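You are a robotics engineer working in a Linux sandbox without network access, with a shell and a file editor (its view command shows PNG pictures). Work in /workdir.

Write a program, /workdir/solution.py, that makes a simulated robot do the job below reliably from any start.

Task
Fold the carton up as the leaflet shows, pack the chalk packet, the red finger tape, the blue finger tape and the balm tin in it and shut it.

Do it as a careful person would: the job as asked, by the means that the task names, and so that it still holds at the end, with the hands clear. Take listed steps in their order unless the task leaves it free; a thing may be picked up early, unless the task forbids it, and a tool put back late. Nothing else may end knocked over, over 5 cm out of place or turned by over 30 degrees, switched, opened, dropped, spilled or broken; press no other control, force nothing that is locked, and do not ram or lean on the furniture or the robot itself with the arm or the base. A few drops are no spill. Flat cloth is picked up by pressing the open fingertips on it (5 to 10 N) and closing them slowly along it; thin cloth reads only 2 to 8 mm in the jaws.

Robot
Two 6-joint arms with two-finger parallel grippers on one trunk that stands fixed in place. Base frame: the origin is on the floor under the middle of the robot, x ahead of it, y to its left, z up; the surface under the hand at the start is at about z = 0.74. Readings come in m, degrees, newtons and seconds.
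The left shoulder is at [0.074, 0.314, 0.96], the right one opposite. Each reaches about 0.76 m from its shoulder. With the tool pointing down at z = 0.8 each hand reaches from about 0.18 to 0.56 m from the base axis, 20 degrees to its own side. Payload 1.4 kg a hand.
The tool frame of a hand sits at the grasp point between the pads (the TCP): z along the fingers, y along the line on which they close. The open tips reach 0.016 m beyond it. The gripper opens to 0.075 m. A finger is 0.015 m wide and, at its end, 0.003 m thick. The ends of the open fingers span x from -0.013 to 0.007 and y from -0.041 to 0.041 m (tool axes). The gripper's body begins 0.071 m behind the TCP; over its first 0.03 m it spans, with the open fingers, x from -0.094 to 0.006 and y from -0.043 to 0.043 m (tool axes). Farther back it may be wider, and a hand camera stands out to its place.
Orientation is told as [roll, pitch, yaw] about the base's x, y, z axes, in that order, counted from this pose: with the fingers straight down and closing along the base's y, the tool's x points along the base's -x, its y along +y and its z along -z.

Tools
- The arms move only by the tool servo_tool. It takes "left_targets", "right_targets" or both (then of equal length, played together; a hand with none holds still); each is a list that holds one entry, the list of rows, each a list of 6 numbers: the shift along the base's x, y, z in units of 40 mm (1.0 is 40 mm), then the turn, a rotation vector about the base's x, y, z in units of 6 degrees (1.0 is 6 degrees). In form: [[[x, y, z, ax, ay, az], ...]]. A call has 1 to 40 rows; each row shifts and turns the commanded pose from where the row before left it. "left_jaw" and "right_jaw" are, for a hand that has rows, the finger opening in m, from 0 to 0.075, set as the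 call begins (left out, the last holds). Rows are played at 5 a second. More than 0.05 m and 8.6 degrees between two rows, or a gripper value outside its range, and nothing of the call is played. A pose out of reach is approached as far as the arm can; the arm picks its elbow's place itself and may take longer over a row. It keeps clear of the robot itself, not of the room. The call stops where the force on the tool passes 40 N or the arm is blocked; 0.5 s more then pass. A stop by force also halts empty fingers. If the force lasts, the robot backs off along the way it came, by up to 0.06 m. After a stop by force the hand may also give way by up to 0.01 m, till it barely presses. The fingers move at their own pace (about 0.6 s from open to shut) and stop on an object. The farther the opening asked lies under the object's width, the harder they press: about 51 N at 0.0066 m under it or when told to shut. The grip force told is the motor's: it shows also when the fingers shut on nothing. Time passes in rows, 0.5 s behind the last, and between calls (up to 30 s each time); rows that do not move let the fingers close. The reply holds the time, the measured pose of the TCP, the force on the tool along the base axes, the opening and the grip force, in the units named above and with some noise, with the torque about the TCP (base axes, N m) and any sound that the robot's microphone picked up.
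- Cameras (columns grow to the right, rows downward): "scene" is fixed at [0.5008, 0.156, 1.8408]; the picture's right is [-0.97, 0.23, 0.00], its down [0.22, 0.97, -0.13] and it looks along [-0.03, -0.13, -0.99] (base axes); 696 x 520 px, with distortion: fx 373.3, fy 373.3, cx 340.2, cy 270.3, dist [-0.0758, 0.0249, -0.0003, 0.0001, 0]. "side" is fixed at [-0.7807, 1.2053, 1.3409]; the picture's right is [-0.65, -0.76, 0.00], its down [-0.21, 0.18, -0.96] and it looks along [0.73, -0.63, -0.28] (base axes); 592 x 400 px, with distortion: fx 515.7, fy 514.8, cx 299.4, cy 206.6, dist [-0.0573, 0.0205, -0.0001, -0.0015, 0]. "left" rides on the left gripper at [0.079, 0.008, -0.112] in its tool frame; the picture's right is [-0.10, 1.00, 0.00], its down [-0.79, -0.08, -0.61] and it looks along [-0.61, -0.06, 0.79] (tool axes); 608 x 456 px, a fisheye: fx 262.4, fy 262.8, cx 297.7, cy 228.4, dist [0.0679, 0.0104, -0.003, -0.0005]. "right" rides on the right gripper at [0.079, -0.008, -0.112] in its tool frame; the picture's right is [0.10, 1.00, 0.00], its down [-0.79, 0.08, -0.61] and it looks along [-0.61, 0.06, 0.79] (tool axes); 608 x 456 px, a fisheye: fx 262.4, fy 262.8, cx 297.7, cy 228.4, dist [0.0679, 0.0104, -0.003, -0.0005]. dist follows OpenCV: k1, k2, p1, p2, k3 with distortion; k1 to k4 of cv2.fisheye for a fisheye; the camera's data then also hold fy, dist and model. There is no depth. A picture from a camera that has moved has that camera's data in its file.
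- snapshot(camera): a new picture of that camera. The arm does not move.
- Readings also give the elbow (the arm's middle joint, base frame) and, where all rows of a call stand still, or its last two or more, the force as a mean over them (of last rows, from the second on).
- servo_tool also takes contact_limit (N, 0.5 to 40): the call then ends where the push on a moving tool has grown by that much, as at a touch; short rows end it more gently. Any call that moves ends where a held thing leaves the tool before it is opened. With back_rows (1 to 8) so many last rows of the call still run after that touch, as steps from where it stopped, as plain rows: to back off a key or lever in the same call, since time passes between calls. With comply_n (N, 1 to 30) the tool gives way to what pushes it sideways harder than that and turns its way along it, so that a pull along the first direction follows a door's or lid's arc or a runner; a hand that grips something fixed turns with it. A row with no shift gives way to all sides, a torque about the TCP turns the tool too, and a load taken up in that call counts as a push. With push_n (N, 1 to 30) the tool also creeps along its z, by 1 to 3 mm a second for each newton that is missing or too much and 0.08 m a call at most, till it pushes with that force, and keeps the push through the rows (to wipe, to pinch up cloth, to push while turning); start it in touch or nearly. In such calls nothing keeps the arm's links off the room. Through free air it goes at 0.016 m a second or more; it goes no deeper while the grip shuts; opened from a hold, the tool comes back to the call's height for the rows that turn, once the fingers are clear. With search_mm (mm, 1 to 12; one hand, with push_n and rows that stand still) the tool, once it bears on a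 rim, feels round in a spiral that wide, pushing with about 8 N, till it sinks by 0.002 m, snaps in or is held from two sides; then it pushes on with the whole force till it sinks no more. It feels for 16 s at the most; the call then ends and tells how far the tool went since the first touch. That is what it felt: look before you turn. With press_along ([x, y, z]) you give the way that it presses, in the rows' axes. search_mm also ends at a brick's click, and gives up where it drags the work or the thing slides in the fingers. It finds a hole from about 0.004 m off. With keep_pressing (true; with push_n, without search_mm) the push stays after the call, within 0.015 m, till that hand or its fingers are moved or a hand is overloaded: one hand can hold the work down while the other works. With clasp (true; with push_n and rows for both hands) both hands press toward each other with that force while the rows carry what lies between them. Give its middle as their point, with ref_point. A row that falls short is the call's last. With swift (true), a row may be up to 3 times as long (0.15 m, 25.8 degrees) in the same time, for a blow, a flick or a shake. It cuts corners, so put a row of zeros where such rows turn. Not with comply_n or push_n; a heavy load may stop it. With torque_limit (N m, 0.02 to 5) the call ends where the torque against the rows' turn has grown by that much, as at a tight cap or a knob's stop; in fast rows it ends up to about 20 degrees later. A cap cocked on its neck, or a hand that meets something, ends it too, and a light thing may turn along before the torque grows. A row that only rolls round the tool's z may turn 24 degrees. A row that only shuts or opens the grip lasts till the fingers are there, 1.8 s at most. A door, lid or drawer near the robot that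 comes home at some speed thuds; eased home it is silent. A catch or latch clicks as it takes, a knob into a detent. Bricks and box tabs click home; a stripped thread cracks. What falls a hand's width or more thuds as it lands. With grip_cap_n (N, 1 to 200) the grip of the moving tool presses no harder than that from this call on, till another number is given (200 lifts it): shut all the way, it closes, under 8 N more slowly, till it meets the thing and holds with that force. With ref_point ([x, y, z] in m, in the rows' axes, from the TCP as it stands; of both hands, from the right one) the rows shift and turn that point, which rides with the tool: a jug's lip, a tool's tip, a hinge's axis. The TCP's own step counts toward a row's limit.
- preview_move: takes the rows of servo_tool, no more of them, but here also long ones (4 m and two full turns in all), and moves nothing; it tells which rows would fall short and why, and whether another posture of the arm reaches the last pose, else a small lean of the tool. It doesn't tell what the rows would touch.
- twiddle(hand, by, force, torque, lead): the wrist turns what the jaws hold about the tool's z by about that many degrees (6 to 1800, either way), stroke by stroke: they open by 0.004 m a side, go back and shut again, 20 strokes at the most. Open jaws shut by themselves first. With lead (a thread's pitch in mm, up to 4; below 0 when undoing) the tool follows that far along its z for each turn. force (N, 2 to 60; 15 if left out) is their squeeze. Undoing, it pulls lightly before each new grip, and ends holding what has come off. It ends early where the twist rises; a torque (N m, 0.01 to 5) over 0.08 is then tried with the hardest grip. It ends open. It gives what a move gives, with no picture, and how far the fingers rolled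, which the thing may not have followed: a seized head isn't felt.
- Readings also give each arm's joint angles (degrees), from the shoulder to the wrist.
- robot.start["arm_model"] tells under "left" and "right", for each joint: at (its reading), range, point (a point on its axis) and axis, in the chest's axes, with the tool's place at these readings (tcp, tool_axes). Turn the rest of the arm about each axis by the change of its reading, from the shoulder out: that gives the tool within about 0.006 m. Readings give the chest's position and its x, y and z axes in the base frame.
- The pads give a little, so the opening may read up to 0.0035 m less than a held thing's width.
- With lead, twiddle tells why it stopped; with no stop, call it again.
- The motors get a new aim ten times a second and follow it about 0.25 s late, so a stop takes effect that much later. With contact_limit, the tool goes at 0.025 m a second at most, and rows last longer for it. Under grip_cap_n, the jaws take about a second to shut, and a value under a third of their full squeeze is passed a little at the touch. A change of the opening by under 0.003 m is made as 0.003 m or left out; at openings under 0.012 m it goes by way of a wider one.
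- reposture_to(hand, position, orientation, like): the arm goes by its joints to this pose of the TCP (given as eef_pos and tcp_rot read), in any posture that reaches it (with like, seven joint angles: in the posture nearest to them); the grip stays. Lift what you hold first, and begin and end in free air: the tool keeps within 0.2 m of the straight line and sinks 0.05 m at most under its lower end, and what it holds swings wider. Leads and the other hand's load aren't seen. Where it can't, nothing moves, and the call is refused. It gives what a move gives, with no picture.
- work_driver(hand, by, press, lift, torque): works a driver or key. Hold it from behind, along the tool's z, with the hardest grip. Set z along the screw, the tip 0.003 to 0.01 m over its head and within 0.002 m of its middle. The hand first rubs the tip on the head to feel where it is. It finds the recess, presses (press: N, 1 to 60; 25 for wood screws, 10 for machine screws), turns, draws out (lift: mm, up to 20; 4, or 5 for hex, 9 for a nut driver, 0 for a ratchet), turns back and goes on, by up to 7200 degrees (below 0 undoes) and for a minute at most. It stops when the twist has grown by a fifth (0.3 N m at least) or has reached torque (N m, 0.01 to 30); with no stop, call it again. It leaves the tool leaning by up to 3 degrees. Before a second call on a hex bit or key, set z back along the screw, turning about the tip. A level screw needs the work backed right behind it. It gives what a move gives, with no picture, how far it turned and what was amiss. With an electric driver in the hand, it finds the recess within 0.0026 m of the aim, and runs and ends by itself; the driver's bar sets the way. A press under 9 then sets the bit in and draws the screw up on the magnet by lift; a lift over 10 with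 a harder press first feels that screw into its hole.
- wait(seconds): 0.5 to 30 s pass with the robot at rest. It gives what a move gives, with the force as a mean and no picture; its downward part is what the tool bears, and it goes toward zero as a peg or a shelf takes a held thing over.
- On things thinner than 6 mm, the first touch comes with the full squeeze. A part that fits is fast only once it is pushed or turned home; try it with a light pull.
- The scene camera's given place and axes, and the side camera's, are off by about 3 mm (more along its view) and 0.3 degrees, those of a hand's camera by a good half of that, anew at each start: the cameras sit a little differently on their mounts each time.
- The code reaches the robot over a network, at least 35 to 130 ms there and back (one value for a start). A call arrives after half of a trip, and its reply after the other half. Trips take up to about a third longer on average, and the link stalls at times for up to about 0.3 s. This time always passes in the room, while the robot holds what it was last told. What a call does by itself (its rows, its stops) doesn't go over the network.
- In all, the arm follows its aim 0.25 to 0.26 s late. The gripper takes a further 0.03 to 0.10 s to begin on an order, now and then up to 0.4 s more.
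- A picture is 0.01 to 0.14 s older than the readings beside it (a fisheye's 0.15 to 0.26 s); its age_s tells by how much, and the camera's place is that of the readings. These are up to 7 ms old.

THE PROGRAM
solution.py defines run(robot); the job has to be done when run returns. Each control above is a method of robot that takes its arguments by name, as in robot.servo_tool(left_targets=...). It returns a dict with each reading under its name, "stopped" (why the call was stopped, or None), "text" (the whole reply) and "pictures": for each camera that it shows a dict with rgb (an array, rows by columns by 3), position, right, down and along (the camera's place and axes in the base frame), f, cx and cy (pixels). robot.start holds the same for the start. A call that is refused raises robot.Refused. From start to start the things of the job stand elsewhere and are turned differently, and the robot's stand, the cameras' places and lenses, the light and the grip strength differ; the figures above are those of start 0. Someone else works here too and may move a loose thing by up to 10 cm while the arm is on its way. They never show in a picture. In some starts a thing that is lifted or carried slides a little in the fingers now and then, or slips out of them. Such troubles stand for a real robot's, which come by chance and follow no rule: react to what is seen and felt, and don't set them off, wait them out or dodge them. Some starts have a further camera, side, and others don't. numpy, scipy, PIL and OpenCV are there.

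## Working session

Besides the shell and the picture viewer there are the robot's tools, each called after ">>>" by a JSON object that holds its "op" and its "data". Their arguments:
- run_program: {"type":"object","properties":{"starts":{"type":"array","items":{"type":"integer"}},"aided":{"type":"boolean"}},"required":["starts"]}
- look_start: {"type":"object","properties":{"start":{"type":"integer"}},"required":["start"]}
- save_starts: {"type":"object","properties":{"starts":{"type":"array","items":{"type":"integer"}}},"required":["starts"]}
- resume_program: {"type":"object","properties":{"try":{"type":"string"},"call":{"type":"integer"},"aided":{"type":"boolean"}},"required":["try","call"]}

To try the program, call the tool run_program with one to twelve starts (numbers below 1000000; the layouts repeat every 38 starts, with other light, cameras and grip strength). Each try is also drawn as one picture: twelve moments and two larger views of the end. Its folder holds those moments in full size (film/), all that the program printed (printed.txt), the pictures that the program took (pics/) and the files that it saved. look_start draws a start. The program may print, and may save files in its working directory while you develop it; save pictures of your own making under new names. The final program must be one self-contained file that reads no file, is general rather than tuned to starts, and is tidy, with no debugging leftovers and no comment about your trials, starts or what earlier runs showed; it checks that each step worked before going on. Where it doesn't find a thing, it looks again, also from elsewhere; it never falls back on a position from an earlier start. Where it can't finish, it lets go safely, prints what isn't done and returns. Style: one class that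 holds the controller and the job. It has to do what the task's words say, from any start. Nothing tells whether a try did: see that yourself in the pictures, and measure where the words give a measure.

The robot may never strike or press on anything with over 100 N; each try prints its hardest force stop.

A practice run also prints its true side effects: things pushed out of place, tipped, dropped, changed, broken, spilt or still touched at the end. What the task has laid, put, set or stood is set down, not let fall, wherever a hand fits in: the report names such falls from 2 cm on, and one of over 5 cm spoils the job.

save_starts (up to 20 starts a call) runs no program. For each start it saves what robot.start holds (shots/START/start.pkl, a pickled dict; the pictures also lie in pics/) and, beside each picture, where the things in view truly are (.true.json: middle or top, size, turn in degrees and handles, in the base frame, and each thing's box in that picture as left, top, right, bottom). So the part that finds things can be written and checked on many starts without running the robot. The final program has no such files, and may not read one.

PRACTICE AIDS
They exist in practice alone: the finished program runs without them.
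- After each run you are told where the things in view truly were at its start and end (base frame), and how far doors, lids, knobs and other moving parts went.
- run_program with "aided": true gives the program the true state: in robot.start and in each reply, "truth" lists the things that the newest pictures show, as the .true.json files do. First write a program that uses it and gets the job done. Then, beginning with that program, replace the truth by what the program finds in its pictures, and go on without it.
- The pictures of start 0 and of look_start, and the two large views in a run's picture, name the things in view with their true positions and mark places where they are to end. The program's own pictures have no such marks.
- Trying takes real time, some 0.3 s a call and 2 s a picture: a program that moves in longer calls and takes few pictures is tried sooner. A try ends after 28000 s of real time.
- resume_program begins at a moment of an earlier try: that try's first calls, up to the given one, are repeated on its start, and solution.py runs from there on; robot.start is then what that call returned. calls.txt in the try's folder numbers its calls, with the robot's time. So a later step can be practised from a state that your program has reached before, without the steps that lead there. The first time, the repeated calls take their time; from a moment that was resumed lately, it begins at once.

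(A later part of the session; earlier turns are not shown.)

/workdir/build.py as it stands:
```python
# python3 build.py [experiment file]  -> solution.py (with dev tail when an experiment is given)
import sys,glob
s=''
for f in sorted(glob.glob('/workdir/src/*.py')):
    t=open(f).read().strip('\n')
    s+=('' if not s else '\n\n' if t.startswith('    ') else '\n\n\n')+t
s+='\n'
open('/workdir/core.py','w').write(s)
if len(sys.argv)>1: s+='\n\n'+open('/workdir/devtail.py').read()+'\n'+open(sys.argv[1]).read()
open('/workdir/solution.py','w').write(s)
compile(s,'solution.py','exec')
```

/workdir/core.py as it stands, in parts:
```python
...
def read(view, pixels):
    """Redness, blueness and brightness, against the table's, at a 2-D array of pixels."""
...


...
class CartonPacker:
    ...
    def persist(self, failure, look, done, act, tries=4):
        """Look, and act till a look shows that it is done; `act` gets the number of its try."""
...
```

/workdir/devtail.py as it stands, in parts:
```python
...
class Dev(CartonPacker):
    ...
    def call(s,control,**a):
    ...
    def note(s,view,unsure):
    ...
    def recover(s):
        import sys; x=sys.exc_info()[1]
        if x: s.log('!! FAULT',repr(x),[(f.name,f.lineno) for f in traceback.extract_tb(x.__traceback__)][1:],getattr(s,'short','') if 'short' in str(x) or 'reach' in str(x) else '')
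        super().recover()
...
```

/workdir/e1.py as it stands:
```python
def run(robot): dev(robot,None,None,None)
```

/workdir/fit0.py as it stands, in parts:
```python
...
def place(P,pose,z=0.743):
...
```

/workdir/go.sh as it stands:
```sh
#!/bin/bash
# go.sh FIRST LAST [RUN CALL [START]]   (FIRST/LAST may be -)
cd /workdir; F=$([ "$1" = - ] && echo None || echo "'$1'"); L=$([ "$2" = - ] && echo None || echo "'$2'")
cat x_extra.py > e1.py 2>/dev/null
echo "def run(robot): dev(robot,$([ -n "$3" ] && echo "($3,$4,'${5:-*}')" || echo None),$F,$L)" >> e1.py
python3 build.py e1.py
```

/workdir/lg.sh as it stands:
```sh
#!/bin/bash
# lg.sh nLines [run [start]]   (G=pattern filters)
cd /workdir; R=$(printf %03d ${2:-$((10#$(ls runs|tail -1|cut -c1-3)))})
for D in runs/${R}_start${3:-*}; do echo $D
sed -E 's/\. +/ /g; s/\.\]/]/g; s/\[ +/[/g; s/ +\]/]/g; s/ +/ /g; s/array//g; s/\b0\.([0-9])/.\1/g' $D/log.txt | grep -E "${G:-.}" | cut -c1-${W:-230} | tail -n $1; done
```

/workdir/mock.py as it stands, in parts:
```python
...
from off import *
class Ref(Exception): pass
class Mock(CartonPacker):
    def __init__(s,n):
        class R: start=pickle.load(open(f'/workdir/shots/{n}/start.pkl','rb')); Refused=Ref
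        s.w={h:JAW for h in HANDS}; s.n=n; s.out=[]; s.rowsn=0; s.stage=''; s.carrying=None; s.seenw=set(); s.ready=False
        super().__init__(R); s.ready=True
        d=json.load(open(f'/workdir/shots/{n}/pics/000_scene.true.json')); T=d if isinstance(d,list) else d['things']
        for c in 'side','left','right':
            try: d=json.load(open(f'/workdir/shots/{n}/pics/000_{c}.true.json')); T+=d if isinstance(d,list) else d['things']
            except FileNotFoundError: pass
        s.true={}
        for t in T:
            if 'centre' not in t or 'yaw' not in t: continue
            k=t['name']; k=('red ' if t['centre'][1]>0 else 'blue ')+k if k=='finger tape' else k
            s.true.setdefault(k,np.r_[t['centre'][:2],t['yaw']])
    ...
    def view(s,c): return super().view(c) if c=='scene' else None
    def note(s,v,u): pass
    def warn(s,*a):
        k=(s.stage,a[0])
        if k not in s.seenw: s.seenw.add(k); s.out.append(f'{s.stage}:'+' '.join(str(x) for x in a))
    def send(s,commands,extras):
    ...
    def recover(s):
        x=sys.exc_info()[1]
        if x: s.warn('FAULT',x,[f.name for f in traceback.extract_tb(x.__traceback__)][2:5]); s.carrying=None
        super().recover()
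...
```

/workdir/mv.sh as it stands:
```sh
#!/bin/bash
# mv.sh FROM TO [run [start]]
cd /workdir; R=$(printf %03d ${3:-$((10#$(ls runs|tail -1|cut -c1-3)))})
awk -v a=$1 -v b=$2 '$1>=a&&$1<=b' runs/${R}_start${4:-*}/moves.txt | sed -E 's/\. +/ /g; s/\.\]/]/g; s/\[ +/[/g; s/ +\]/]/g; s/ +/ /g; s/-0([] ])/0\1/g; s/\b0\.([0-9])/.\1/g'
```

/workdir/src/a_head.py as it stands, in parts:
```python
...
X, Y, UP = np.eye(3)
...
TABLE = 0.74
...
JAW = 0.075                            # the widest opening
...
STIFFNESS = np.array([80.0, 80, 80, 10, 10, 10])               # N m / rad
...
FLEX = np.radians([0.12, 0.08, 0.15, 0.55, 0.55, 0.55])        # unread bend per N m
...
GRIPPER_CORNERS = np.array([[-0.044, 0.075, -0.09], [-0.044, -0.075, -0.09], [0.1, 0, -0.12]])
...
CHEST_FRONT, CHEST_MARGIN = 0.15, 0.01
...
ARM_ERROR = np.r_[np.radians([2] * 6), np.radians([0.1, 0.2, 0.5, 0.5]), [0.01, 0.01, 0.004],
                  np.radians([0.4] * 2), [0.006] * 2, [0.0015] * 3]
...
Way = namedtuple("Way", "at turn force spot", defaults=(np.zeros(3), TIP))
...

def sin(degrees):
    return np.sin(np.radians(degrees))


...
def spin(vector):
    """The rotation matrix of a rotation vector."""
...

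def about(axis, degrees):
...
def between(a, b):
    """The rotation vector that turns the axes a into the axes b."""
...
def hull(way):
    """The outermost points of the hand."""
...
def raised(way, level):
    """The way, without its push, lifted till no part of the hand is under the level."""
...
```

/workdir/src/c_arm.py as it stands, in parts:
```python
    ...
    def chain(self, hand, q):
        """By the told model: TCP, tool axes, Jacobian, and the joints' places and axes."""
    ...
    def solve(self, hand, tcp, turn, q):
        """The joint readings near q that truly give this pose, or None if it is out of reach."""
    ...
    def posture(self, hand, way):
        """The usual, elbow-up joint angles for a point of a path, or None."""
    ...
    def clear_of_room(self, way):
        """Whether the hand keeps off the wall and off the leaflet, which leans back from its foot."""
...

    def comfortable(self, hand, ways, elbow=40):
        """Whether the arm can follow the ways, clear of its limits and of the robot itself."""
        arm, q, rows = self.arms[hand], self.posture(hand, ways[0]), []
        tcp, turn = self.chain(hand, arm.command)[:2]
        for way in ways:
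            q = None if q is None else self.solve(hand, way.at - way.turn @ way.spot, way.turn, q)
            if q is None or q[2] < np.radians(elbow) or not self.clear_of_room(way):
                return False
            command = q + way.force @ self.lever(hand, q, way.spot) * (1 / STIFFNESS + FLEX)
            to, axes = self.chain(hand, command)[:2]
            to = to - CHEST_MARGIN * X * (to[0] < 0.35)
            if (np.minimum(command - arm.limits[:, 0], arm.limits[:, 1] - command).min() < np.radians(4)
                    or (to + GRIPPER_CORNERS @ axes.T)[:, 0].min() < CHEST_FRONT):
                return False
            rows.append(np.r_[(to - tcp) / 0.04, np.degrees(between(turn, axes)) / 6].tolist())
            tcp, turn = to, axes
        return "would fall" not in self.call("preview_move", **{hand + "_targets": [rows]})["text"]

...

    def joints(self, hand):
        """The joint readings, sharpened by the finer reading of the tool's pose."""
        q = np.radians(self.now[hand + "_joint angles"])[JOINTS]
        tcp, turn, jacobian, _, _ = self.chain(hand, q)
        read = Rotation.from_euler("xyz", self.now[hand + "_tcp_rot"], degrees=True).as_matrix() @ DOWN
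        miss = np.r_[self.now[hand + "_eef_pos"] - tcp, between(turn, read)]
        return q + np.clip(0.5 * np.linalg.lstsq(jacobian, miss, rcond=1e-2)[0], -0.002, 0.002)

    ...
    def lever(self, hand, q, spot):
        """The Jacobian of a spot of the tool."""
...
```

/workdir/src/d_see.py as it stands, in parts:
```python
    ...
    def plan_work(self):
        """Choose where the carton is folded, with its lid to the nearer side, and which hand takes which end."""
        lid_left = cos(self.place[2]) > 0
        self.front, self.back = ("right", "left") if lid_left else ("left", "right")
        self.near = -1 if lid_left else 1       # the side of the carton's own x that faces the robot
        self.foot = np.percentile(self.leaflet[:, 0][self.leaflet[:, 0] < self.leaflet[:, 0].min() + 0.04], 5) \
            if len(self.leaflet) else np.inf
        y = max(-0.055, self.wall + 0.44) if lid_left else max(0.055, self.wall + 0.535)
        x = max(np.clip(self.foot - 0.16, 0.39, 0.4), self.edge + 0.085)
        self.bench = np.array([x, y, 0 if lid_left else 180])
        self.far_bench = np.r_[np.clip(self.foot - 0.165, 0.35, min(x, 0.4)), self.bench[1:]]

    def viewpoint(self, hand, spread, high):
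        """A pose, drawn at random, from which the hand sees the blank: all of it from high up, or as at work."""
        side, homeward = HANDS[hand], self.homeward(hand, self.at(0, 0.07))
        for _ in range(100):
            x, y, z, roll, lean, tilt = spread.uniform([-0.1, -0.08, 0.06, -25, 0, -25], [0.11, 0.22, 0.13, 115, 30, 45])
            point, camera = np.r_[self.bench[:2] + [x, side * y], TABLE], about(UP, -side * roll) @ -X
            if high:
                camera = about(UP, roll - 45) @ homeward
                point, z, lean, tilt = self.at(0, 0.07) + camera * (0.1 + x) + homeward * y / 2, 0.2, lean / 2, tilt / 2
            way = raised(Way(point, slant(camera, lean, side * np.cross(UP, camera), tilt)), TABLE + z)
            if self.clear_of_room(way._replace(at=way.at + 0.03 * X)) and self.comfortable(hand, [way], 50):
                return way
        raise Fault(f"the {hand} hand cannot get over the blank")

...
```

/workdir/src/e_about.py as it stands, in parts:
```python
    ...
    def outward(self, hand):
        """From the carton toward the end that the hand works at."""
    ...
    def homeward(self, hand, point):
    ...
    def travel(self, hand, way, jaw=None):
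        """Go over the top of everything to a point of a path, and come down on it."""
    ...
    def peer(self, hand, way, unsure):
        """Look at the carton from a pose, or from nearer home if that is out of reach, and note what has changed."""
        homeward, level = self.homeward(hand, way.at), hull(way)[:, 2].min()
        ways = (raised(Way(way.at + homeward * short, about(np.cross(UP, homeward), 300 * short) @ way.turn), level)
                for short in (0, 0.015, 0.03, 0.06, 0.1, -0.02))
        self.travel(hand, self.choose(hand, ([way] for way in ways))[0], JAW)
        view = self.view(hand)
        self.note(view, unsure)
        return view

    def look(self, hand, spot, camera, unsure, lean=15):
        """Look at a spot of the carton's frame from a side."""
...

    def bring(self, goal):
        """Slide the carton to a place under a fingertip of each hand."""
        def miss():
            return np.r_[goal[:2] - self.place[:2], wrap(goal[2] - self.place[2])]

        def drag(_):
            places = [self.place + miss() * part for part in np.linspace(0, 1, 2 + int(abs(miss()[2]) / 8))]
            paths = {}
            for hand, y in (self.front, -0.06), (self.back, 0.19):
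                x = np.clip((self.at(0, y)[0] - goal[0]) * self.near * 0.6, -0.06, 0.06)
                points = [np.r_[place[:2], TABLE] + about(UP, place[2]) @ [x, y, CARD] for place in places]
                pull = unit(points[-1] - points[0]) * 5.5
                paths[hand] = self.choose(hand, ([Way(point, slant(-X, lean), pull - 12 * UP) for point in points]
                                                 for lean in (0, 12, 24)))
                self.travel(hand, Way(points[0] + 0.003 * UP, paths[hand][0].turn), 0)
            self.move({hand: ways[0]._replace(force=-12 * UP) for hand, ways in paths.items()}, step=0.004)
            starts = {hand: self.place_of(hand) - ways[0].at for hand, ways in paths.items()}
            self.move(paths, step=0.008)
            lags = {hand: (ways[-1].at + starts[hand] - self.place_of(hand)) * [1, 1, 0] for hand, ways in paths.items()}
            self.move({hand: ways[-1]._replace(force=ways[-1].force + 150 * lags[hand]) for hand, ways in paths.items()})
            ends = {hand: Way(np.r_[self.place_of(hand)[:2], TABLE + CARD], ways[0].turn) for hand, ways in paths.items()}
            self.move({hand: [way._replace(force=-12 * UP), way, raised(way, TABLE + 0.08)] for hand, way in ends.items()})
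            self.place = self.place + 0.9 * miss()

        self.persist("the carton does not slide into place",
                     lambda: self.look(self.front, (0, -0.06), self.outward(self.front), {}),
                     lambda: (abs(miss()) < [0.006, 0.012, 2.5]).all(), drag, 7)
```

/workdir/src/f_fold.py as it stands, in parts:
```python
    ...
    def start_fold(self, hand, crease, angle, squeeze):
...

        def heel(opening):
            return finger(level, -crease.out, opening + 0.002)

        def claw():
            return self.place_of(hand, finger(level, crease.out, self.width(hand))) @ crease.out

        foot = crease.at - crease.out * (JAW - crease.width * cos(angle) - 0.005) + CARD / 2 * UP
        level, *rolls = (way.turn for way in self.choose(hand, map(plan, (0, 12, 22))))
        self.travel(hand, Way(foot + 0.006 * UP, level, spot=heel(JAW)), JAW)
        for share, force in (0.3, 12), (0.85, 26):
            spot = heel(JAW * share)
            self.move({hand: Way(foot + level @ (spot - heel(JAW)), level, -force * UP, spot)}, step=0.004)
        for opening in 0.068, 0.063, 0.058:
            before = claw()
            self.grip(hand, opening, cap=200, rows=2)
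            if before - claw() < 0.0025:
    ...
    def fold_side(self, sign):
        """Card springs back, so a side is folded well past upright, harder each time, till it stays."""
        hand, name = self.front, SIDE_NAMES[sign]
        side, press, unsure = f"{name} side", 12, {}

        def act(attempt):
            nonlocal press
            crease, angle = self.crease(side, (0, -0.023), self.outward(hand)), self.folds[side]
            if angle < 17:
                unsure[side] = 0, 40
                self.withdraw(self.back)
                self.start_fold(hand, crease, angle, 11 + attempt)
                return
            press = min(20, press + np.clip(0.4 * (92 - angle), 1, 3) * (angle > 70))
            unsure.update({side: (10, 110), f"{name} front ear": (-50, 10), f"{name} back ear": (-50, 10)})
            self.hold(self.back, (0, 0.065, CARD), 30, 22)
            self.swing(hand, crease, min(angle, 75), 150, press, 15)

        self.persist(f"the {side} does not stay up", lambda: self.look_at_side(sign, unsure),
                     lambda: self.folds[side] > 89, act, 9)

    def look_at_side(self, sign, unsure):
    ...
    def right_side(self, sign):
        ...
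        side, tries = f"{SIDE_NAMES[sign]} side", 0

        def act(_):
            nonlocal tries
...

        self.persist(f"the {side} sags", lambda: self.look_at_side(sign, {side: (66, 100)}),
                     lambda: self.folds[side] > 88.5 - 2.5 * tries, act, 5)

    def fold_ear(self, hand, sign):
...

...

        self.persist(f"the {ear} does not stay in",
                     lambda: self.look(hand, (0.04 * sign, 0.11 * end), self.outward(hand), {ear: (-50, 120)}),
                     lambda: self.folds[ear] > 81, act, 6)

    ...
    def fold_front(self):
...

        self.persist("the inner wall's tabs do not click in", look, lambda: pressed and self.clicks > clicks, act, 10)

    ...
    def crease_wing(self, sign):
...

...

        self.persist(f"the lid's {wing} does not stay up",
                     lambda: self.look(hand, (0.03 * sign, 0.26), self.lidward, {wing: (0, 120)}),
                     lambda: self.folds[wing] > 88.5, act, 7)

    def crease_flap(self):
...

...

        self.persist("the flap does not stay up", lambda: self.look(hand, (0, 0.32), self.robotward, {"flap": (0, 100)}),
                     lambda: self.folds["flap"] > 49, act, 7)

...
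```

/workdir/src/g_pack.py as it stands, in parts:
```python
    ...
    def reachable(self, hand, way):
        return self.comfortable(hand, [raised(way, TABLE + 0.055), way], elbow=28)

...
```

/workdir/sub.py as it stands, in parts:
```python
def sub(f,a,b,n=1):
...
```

```bash
cd /workdir && for s in 38 57 50 43; do W=330 G="FAULT|survey|foot" ./lg.sh 40 79 $s | uniq -f1 | head -5 | cut -c1-330; done; W=150 ./lg.sh 60 79 38 | grep -v FAULT | tail -32 | head -22
```

```text
runs/079_start38
8 survey [.453 .136 185.311] off [5.865 -6.612] edge .250 wall -.510 {'chal': ([.55, .51, 308]), 'red ': ([.64, .32, 0]), 'blue': ([.41, -.31, 0]), 'balm': ([.56, -.28, 0])}
8 foot .610 bench [.4 .055 180] [.4 .055 180]
556 !! FAULT Fault('the left hand cannot reach the work') [('act', 1116), ('f', 1713), ('start_fold', 1051), ('choose', 514)] left hand would fall short: row 1 (row 1: the arm would meet the robot's body; short by .008 m and 1.0 degrees; another posture of the arm reaches the last pose)
566 !! FAULT Fault('the left hand cannot reach the work') [('act', 1116), ('f', 1713), ('start_fold', 1051), ('choose', 514)] left hand would fall short: row 1 (row 1: the arm would meet the robot's body; short by .009 m and 1.0 degrees; another posture of the arm reaches the last pose)
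runs/079_start57
8 survey [.523 .139 147.647] off [1.106 4.881] edge .350 wall -.490 {'chal': ([.74, .41, 282]), 'red ': ([.45, .38, 0]), 'blue': ([.5 , -.22, 0]), 'balm': ([.74, -.26, 0])}
8 foot .755 bench [.435 .055 180] [.4 .055 180]
307 !! FAULT Fault('the left hand cannot reach the work') [('<lambda>', 1027), ('look', 1000), ('peer', 992), ('choose', 514)] 
runs/079_start50
8 survey [.465 -.072 179.68] off [-1.508 2.307] edge .290 wall -.600 {'chal': ([.64, .33, 112]), 'red ': ([.45, .28, 0]), 'blue': ([.54, -.46, 0]), 'balm': ([.69, -.34, 0])}
8 foot .715 bench [.4 .055 180] [.4 .055 180]
454 !! FAULT Fault('the left hand cannot reach the work') [('act', 1116), ('f', 1713), ('start_fold', 1051), ('choose', 514)] 
runs/079_start43
8 survey [.455 .092 153.7] off [3.374 -1.682] edge .300 wall -.555 {'chal': ([.55, .34, 176]), 'red ': ([.41, .39, 0]), 'blue': ([.76, -.3 , 0]), 'balm': ([.6 , -.27, 0])}
8 foot .715 bench [.4 .055 180] [.4 .055 180]
453 !! FAULT Fault('stopped in row 9 (left hand): the arm was blocked (hand on something outside); the commanded pose is now the measured one') [('act', 1116), ('f', 1713), ('start_fold', 1064), ('move', 594), ('play', 1697), ('play', 620), ('send', 651)] 
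605 !! FAULT Fault('the left hand cannot reach the work') [('act', 1116), ('f', 1713), ('start_fold', 1051), ('choose', 514)] left hand would fall short: row 1 (row 1: the arm would meet the robot's body; short by .014 m and 2.0 degrees; another posture of the arm reaches the last pose)
429 > swing left 75.0 150.0 15.0 15.0
458 le [.398 .064] 180.2 q=129,.68 e=[.9 -.3 .2] ls=88/88 lfe=-14/-13 lbe=-22/-13
458 > swing left 75.0 150.0 16.495 15.0
483 le [.397 .065] 180.3 q=132,.68 e=[1.1 .1 .3] ls=88/88 lfe=-14/-14 lbe=-13/-14
483 > swing left 75.0 150.0 17.991 15.0
514 le [.396 .064] 180.4 q=132,.69 e=[1.3 .1 -.6] ls=89/88 lfe=-17/-16 lbe=-22/-16
514 > swing left 75.0 150.0 19.202 15.0
541 le [.396 .064] 180.4 q=130,.68 e=[1.2 -0 -.6] ls=89/88 lfe=-19/-18 lbe=-23/-16
541 #### bring t=618 real=543
546 le [.395 .064] 180.4 q=124,.69 e=[-.2 -.1 -.6] lbe=-23/-16
546 #### fold_side 1 t=621 real=548
551 le [.395 .065] 180.5 q=166,.63 e=[.2 .5 -.5] lbe=-23/-16
555 > start_fold left .0 11.0
565 le [.394 .063] 180.2 q=205,.64 e=[-1.1 -2.2 -.8] rs=0/0
565 > start_fold left .0 12.0
575 le [.394 .063] 180.2 q=192,.65 e=[-1.2 -2.4 -.8] rs=0/0
575 > start_fold left .0 13.0
585 le [.394 .063] 180.2 q=194,.66 e=[-1 -2.6 -.8] rs=0/0
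585 > start_fold left .0 14.0
595 le [.394 .063] 180.1 q=190,.66 e=[-.7 -2.5 -.9] rs=0/0
595 > start_fold left .0 15.0
605 le [.394 .063] 180.2 q=199,.64 e=[-.7 -2.2 -.8] rs=0/0
```

```bash
cd /workdir && W=130 G="ls=|swing|start_fold" ./lg.sh 40 79 38 | head -8; ./mv.sh 405 455 79 38 | cut -c1-100 | tail -14; ./mv.sh 525 538 79 38 | cut -c1-100; for s in 42 43; do W=130 G="s=|swing|start_fold" ./lg.sh 40 79 $s | grep -v "FAULT"| head -14; done
```

```text
runs/079_start38
335 > start_fold left .0 11.0
361 le [.404 .065] 179.3 q=180,.65 e=[1.2 -.4 .3] ls=12/13
361 > start_fold left 12.061 12.0
388 le [.401 .064] 179.9 q=182,.74 e=[.9 0 -.1] ls=26/28
394 > swing left 25.604 150.0 12.0 15.0
429 le [.399 .065] 180.3 q=131,.69 e=[2.2 .1 .3] ls=84/83 lfe=-2/-1 lbe=-2/-1
429 > swing left 75.0 150.0 15.0 15.0
421 l [-77 -27 26] err [12.3 3.5 4.5] dr [1 -3 0] F [-4 -1 -12] w 75.0 g .0
424 l [-112 -23 85] err [3.1 .2 3.2] dr [1 -1 0] F [0 0 -1] w 75.0 g .1
427 l [-39 -110 89] err [-.6 -.1 -1.4] dr [1 1 0] F [0 0 1] w 75.0 g .0
432 l [-125 -20 81] err [5.1 -3.1 5.4] dr [-1 -1 -1] F [0 0 -1] w 75.0 g .0
434 l [-122 -22 43] err [2 -1.3 4.6] dr [0 -1 0] F [0 0 -1] w 75.0 g .0
436 l [-109 -24 35] err [1.1 1.2 -3.7] dr [0 0 0] F [0 0 0] w 75.0 g .0
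438 l [-95 -27 34] err [-2.6 3.6 -6] dr [1 1 0] F [-2 0 1] w 75.0 g .0
440 l [-90 -26 33] err [1.9 3.5 -4.7] dr [1 0 0] F [-1 -1 0] w 75.0 g .1
442 l [-84 -27 32] err [4.3 3.7 -2.9] dr [0 -1 0] F [-2 0 0] w 75.0 g .1
444 l [-79 -27 30] err [8.1 4.1 .7] dr [0 -1 0] F [-2 -1 -1] w 75.0 g .1
446 l [-80 -27 30] err [8.5 3.7 1.1] dr [0 -2 0] F [-3 -1 -1] w 75.0 g .0
448 l [-79 -27 29] err [7.6 4.2 .4] dr [1 -2 0] F [-3 -1 -1] w 75.0 g .1
450 l [-75 -26 26] err [9.7 2.6 4.9] dr [1 -3 0] F [-5 0 -15] w 75.0 g .2
453 l [-111 -25 83] err [2.7 2.4 1.9] dr [1 -1 0] F [-1 0 0] w 75.0 g .1
525 l [-91 -25 32] err [2.5 1.8 -5.5] dr [1 0 0] F [-1 0 0] w 75.0 g .1
527 l [-85 -25 31] err [6 2.2 -3.6] dr [1 0 0] F [-2 0 0] w 75.0 g .2
529 l [-80 -25 28] err [9.2 2.1 -.4] dr [0 -1 0] F [-2 -1 -1] w 75.0 g .0
531 l [-80 -25 28] err [8.3 2 -1.1] dr [0 -1 0] F [-2 0 -1] w 75.0 g .1
533 l [-76 -24 23] err [10.5 .7 1.7] dr [0 -3 -1] F [-7 0 -18] w 75.0 g .1
536 l [-112 -26 85] err [3.2 2.9 3.4] dr [1 -1 0] F [0 -1 -1] w 75.0 g .1
runs/079_start42
409 > start_fold right .0 11.0
434 ri [.366 -.056] 357.0 q=236,.75 e=[1.6 -1.5 -0] rs=4/4
434 > start_fold right 4.331 12.0
461 ri [.361 -.053] 356.3 q=235,.71 e=[2.1 -1 .3] rs=12/12
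461 > start_fold right 11.534 13.0
488 ri [.348 -.048] 354.5 q=263,.79 e=[3.3 -.6 .5] rs=23/25
494 > swing right 22.783 150.0 12.0 15.0
533 ri [.346 -.048] 354.2 q=177,.74 e=[2.8 -1.1 .2] rs=85/84 rfe=0/-1 rbe=-2/-1
533 > swing right 75.0 150.0 14.811 15.0
564 ri [.345 -.048] 354.2 q=183,.74 e=[1.5 -1.4 .2] rs=88/87 rfe=-14/-13 rbe=-22/-13
564 > swing right 75.0 150.0 16.333 15.0
589 ri [.346 -.048] 354.0 q=195,.77 e=[2.1 -1.4 0] rs=89/88 rfe=-18/-17 rbe=-17/-16
718 > start_fold right .0 11.0
runs/079_start43
408 > start_fold left .0 11.0
435 le [.404 .054] 178.5 q=157,.68 e=[1.7 -.8 .5] ls=11/11
435 > start_fold left 10.845 12.0
466 le [.394 .049] 180.0 q=155,.71 e=[.3 -2.4 -0] ls=22/24
472 > swing left 22.265 150.0 12.0 15.0
507 le [.394 .052] 180.7 q=96,.65 e=[1.8 -1 .7] ls=85/84 lfe=-2/-1 lbe=-2/-1
507 > swing left 75.0 150.0 14.612 15.0
538 le [.393 .053] 180.8 q=93,.60 e=[2 -.5 .8] ls=88/87 lfe=-14/-13 lbe=-23/-13
538 > swing left 75.0 150.0 16.182 15.0
567 le [.393 .054] 180.9 q=94,.60 e=[1.2 -.8 -.1] ls=89/89 lfe=-19/-19 lbe=-22/-18
604 > start_fold left .0 11.0
614 le [.402 .054] 180.6 q=170,.61 e=[.1 -3 -.4] rs=0/0
614 > start_fold left .0 12.0
```

```bash
cd /workdir && ./mv.sh 409 430 79 42 | cut -c1-100 ; echo; ./mv.sh 335 357 79 38 | cut -c1-100; echo;  ./mv.sh 430 454 79 50 | cut -c1-100; W=150 G="s=|swing|start_fold|FAULT" ./lg.sh 40 79 50 | head -5;  grep -h "^453 " runs/079_start50/texts.txt | cut -c1-200
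```

```text
409 l [-95 393 141] err [2.6 .6 1.4] dr [0 0 0] F [0 0 -2] w .0 g 45.1
412 r [75 -23 53] err [-.9 .5 .2] dr [1 0 0] F [0 0 1] w 74.5 g .0
414 r [76 -23 9] err [.2 .4 -.3] dr [0 0 0] F [0 0 1] w 74.5 g .1
416 r [103 -21 4] err [.9 2 1.9] dr [0 -1 0] F [0 0 -13] w 74.3 g .0
418 r [82 -21 5] err [.4 2.4 2.6] dr [0 -1 0] F [0 0 -27] w 74.5 g .0
419 r [79 -21 5] err [-1.9 1.9 2.6] dr [0 0 0] F [0 -1 -27] w 68.5 g .7
420 r [80 -21 5] err [-1 1.9 2.5] dr [0 -1 0] F [0 -1 -27] w 65.8 g 13.8
421 r [80 -21 5] err [-1.2 1.6 2.3] dr [-1 -1 0] F [0 -1 -27] w 65.8 g 14.0
423 r [82 -18 9] err [3.4 3.3 5.5] dr [1 -1 0] F [-4 0 -27] w 64.7 g 7.3
425 r [71 -17 4] err [-7.5 5.3 1.3] dr [1 1 0] F [-3 -1 -28] w 36.0 g .1
427 r [98 -21 16] err [18.8 -.5 12.9] dr [1 -5 -1] F [-3 1 -6] w 74.6 g .1
429 r [80 -18 66] err [1.5 3.2 3.2] dr [0 -1 0] F [0 0 -1] w 75.0 g .0

335 r [107 408 140] err [.2 -1 .4] dr [0 0 0] F [0 0 0] w .0 g 39.4
338 l [-80 -20 54] err [4.2 -2.7 1.2] dr [-1 -1 0] F [0 0 0] w 75.0 g .1
340 l [-76 -22 10] err [.6 -.6 1] dr [0 0 0] F [0 0 0] w 75.0 g .0
342 l [-103 -24 5] err [.8 .8 3.2] dr [1 -1 0] F [0 0 -12] w 74.7 g .1
344 l [-80 -25 4] err [-.9 1.7 1.3] dr [2 0 0] F [0 0 -26] w 75.0 g .0
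345 l [-80 -25 4] err [-.9 1.8 1.1] dr [2 0 0] F [0 0 -26] w 70.2 g 10.5
346 l [-81 -26 4] err [-.8 2.6 1.6] dr [2 0 0] F [0 0 -26] w 70.1 g 10.1
348 l [-81 -22 10] err [3.2 -3.9 7] dr [0 -2 -3] F [-4 1 -27] w 68.5 g 11.5
350 l [-82 -21 11] err [4.7 -4.2 7.9] dr [1 -2 -5] F [-4 1 -28] w 65.9 g 6.9
352 l [-69 -20 1] err [-8.6 -5.5 -2] dr [0 1 -2] F [-3 1 -30] w 33.7 g .1
354 l [-94 -26 20] err [16.6 .1 16.5] dr [0 -4 1] F [0 -1 -8] w 74.4 g .0
356 l [-81 -24 65] err [3.9 -1.2 1.7] dr [0 -1 0] F [-1 0 0] w 75.0 g .1

432 r [3 189 52] err [-2.4 1.5 1.9] dr [1 0 0] F [0 -1 0] w .0 g 35.0
434 r [4 189 8] err [-3.3 1 1.8] dr [1 0 0] F [0 -1 0] w .0 g 35.2
436 l [5 -60 6] err [.2 .2 2.6] dr [0 0 0] F [0 0 -12] w .0 g 38.4
436 r [2 189 6] err [-2 .7 2.7] dr [1 0 0] F [0 0 -13] w .0 g 34.1
438 l [3 -59 8] err [10.3 -3.9 4.6] dr [-1 -3 0] F [-6 2 -12] w .0 g 38.9
438 r [4 188 6] err [-2.5 -1.4 2.7] dr [1 0 0] F [-1 6 -13] w .0 g 34.0
440 l [4 -60 7] err [8.6 -3.7 4] dr [0 -3 0] F [-8 3 -12] w .0 g 38.4
440 r [4 188 5] err [-3.1 -1.1 2.3] dr [1 0 0] F [-1 6 -13] w .0 g 34.8
442 l [5 -61 79] err [-.6 1.3 -.7] dr [0 0 0] F [0 0 0] w .0 g 38.8
442 r [8 187 80] err [-3.6 .6 0] dr [1 1 0] F [0 0 0] w .0 g 34.3
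445 l [3 -60 89] err [-2.5 .4 -1.2] dr [0 0 1] F [0 0 0] w 75.0 g .0
450 l [-41 -112 93] err [.8 2 3.2] dr [0 0 0] F [0 -1 -1] w 75.0 g .2
454 r [109 392 142] err [-2.5 2.3 2.2] dr [0 0 0] F [0 0 -1] w .0 g 33.8
runs/079_start50
454 > start_fold left .0 11.0
454 !! FAULT Fault('the left hand cannot reach the work') [('act', 1116), ('f', 1713), ('start_fold', 1051), ('choose', 514)] 
463 le [.405 .05] 178.3 q=173,.72 e=[0 .3 -.7] ls=0/0
463 > start_fold left .0 12.0
```

```bash
cd /workdir && cat > e.py <<'E'
from sub import *
sub('a_head.py','''def sin(degrees):''','''class OutOfReach(Fault):
    """The work lies too far off, or else too near the robot's body."""

    def __init__(self, hand, too_near):
        super().__init__(f"the work is too {'near' if too_near else 'far'} for the {hand} hand")
        self.too_near = too_near


def sin(degrees):''')
between('c_arm.py',"    def comfortable(self","    def joints(self",'''    def hindrance(self, hand, ways, elbow=40):
        """What keeps the arm from following the ways in comfort: "reach", "body", or None."""
        arm, q, rows = self.arms[hand], self.posture(hand, ways[0]), []
        tcp, turn = self.chain(hand, arm.command)[:2]
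        for way in ways:
            q = None if q is None else self.solve(hand, way.at - way.turn @ way.spot, way.turn, q)
            if q is None or q[2] < np.radians(elbow) or not self.clear_of_room(way):
                return "reach"
            command = q + way.force @ self.lever(hand, q, way.spot) * (1 / STIFFNESS + FLEX)
            if np.minimum(command - arm.limits[:, 0], arm.limits[:, 1] - command).min() < np.radians(4):
                return "reach"
            to, axes = self.chain(hand, command)[:2]
            to = to - CHEST_MARGIN * X * (to[0] < 0.35)
            if (to + GRIPPER_CORNERS @ axes.T)[:, 0].min() < CHEST_FRONT:
                return "body"
            rows.append(np.r_[(to - tcp) / 0.04, np.degrees(between(turn, axes)) / 6].tolist())
            tcp, turn = to, axes
        text = self.call("preview_move", **{hand + "_targets": [rows]})["text"]
        return None if "would fall" not in text else "body" if "robot's body" in text else "reach"

    def choose(self, hand, plans, elbow=40):
        """The first of the plans (each a list of ways) that suits the arm."""
        hindrances = []
        for ways in plans:
            hindrances.append(self.hindrance(hand, ways, elbow))
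            if not hindrances[-1]:
                return ways
        raise OutOfReach(hand, "body" in hindrances)

''')
sub('d_see.py',"self.comfortable(hand, [way], 50)","not self.hindrance(hand, [way], 50)")
sub('g_pack.py',"return self.comfortable(hand, [raised(way, TABLE + 0.055), way], elbow=28)","return not self.hindrance(hand, [raised(way, TABLE + 0.055), way], elbow=28)")
between('e_about.py',"        homeward, level = self.homeward(hand, way.at), hull","        self.travel(hand, self.choose(hand, ([way] for way in ways))[0], JAW)",'''        homeward, level = self.homeward(hand, way.at), hull(way)[:, 2].min()
        askew = np.arctan2(np.cross(way.turn[:, 0], homeward)[2], way.turn[:, 0] @ homeward)
        ways = (raised(Way(way.at + homeward * short,
                           about(np.cross(UP, homeward), 250 * short) @ spin(UP * askew * share) @ way.turn), level)
                for short, share in ((0, 0), (0.015, 0), (-0.02, 0), (0.03, 0.15), (0.06, 0.4), (0.1, 0.8), (0.14, 1)))
''')
sub('e_about.py',"    def bring(self",'''    def fold(self, failure, look, done, act, tries):
        """Persist in a fold; where the work is out of reach, slide the carton a little."""
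        def act_or_slide(attempt):
            try:
                act(attempt)
            except OutOfReach as trouble:
                self.recover()
                x = self.place[0] + (0.016 if trouble.too_near else -0.016)
                self.bring(np.r_[max(x, self.edge + 0.035), self.bench[1:]])

        self.persist(failure, look, done, act_or_slide, tries)

    def bring(self''')
s=open('src/f_fold.py').read()
import re
s=s.replace('''self.persist(f"the {side} does not stay up", lambda: self.look_at_side(sign, unsure),
                     lambda: self.folds[side] > 89, act, 9)''','''self.fold(f"the {side} does not stay up", lambda: self.look_at_side(sign, unsure),
                  lambda: self.folds[side] > 86.5, act, 12)''')
s=s.replace('''self.persist(f"the {side} sags", lambda: self.look_at_side(sign, {side: (66, 100)}),
                     lambda: self.folds[side] > 88.5 - 2.5 * tries, act, 5)''','''self.fold(f"the {side} sags", lambda: self.look_at_side(sign, {side: (66, 100)}),
                  lambda: self.folds[side] > 87.5 - 2 * tries, act, 6)''')
s=s.replace('''self.persist(f"the {ear} does not stay in",
                     lambda: self.look(hand, (0.04 * sign, 0.11 * end), self.outward(hand), {ear: (-50, 120)}),
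                     lambda: self.folds[ear] > 81, act, 6)''','''self.fold(f"the {ear} does not stay in",
                  lambda: self.look(hand, (0.04 * sign, 0.11 * end), self.outward(hand), {ear: (-50, 120)}),
                  lambda: self.folds[ear] > 81, act, 8)''')
s=s.replace('''self.persist("the inner wall's''','''self.fold("the inner wall's''').replace("self.clicks > clicks, act, 10)","self.clicks > clicks, act, 12)")
s=s.replace('''self.persist(f"the lid's {wing} does not stay up",
                     lambda: self.look(hand, (0.03 * sign, 0.26), self.lidward, {wing: (0, 120)}),
                     lambda: self.folds[wing] > 88.5, act, 7)''','''self.fold(f"the lid's {wing} does not stay up",
                  lambda: self.look(hand, (0.03 * sign, 0.26), self.lidward, {wing: (0, 120)}),
                  lambda: self.folds[wing] > 88.5, act, 10)''')
s=s.replace('''self.persist("the flap does not stay up", lambda: self.look(hand, (0, 0.32), self.robotward, {"flap": (0, 100)}),
                     lambda: self.folds["flap"] > 49, act, 7)''','''self.fold("the flap does not stay up", lambda: self.look(hand, (0, 0.32), self.robotward, {"flap": (0, 100)}),
                  lambda: self.folds["flap"] > 49, act, 10)''')
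s=s.replace('f"{name} side", 12, {}','f"{name} side", 15, {}').replace("np.clip(0.4 * (92 - angle), 1, 3)","np.clip(0.6 * (89 - angle), 1, 3)").replace("map(plan, (0, 12, 22))","map(plan, (0, 12, 22, 28))")
open('src/f_fold.py','w').write(s)
between('d_see.py',"        x = max(np.clip(self.foot - 0.16","    def viewpoint",'''        self.bench = np.array([max(np.clip(self.foot - 0.145, 0.395, 0.41), self.edge + 0.085), y, 0 if lid_left else 180])
        self.far_bench = np.r_[max(np.clip(self.foot - 0.165, 0.35, 0.385), self.edge + 0.04), self.bench[1:]]

''')
sub('/workdir/mock.py',"        super().__init__(R); s.ready=True","        super().__init__(R); s.ready=True; s.rng=np.random.default_rng(n+SEED)\n        for a in s.arms.values(): a.error=s.rng.normal(size=len(ARM_ERROR))*ARM_ERROR*.8")
sub('/workdir/mock.py',"class Ref(","import os; SEED=int(os.environ.get('SEED',0))\nclass Ref(")
sub('/workdir/mock.py',"    def note(s,v,u): pass","    def note(s,v,u): pass\n    def bring(s,goal):\n        if goal is not s.bench and goal is not s.far_bench: s.out.append(f'[{s.stage[-5:]} {goal[0]:.3f}]')\n        super().bring(goal); s.place=goal+s.rng.uniform(-1,1,3)*[.006,.012,2.5]")
sub('/workdir/mock.py',"        if x: s.warn('FAULT'","        if x and not(isinstance(x,OutOfReach) and traceback.extract_tb(x.__traceback__)[0].name=='act_or_slide'): s.warn('FAULT'")
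sub('/workdir/devtail.py',"or 'reach' in str(x)","or 'too ' in str(x)")
E
python3 e.py; python3 build.py; cat > mk.sh <<'E'
export OMP_NUM_THREADS=1 OPENBLAS_NUM_THREADS=1; python3 mock.py $@ | grep -v "^Trying" | sed -E 's/make_room://g; s/the //g; s/FAULT //g; s/\((cha|red|blu|bal) (5|8|17|20|26|35|44)\) ?//g; s/ [0-9]+s / /' | grep -vE "^[0-9]+: $" | cut -c1-${W:-230}
E
chmod +x mk.sh; time ./mk.sh
```

```text
5: get_bearings:chest l [0.24 0.45 0.98] (blu 51) 
8: [sides 0.421] 
17: get_bearings:chest l [0.27 0.02 0.96] 
19: (draw) (draw) (bal 48) 
20: get_bearings:chest l [0.22 0.48 1.  ] 
31: (blu 48) 
32: (cha 48) 
real	3m30.826s
user	6m51.665s
sys	0m0.779s
```

```bash
cd /workdir; ./go.sh - -
```

```text
(no output)
```

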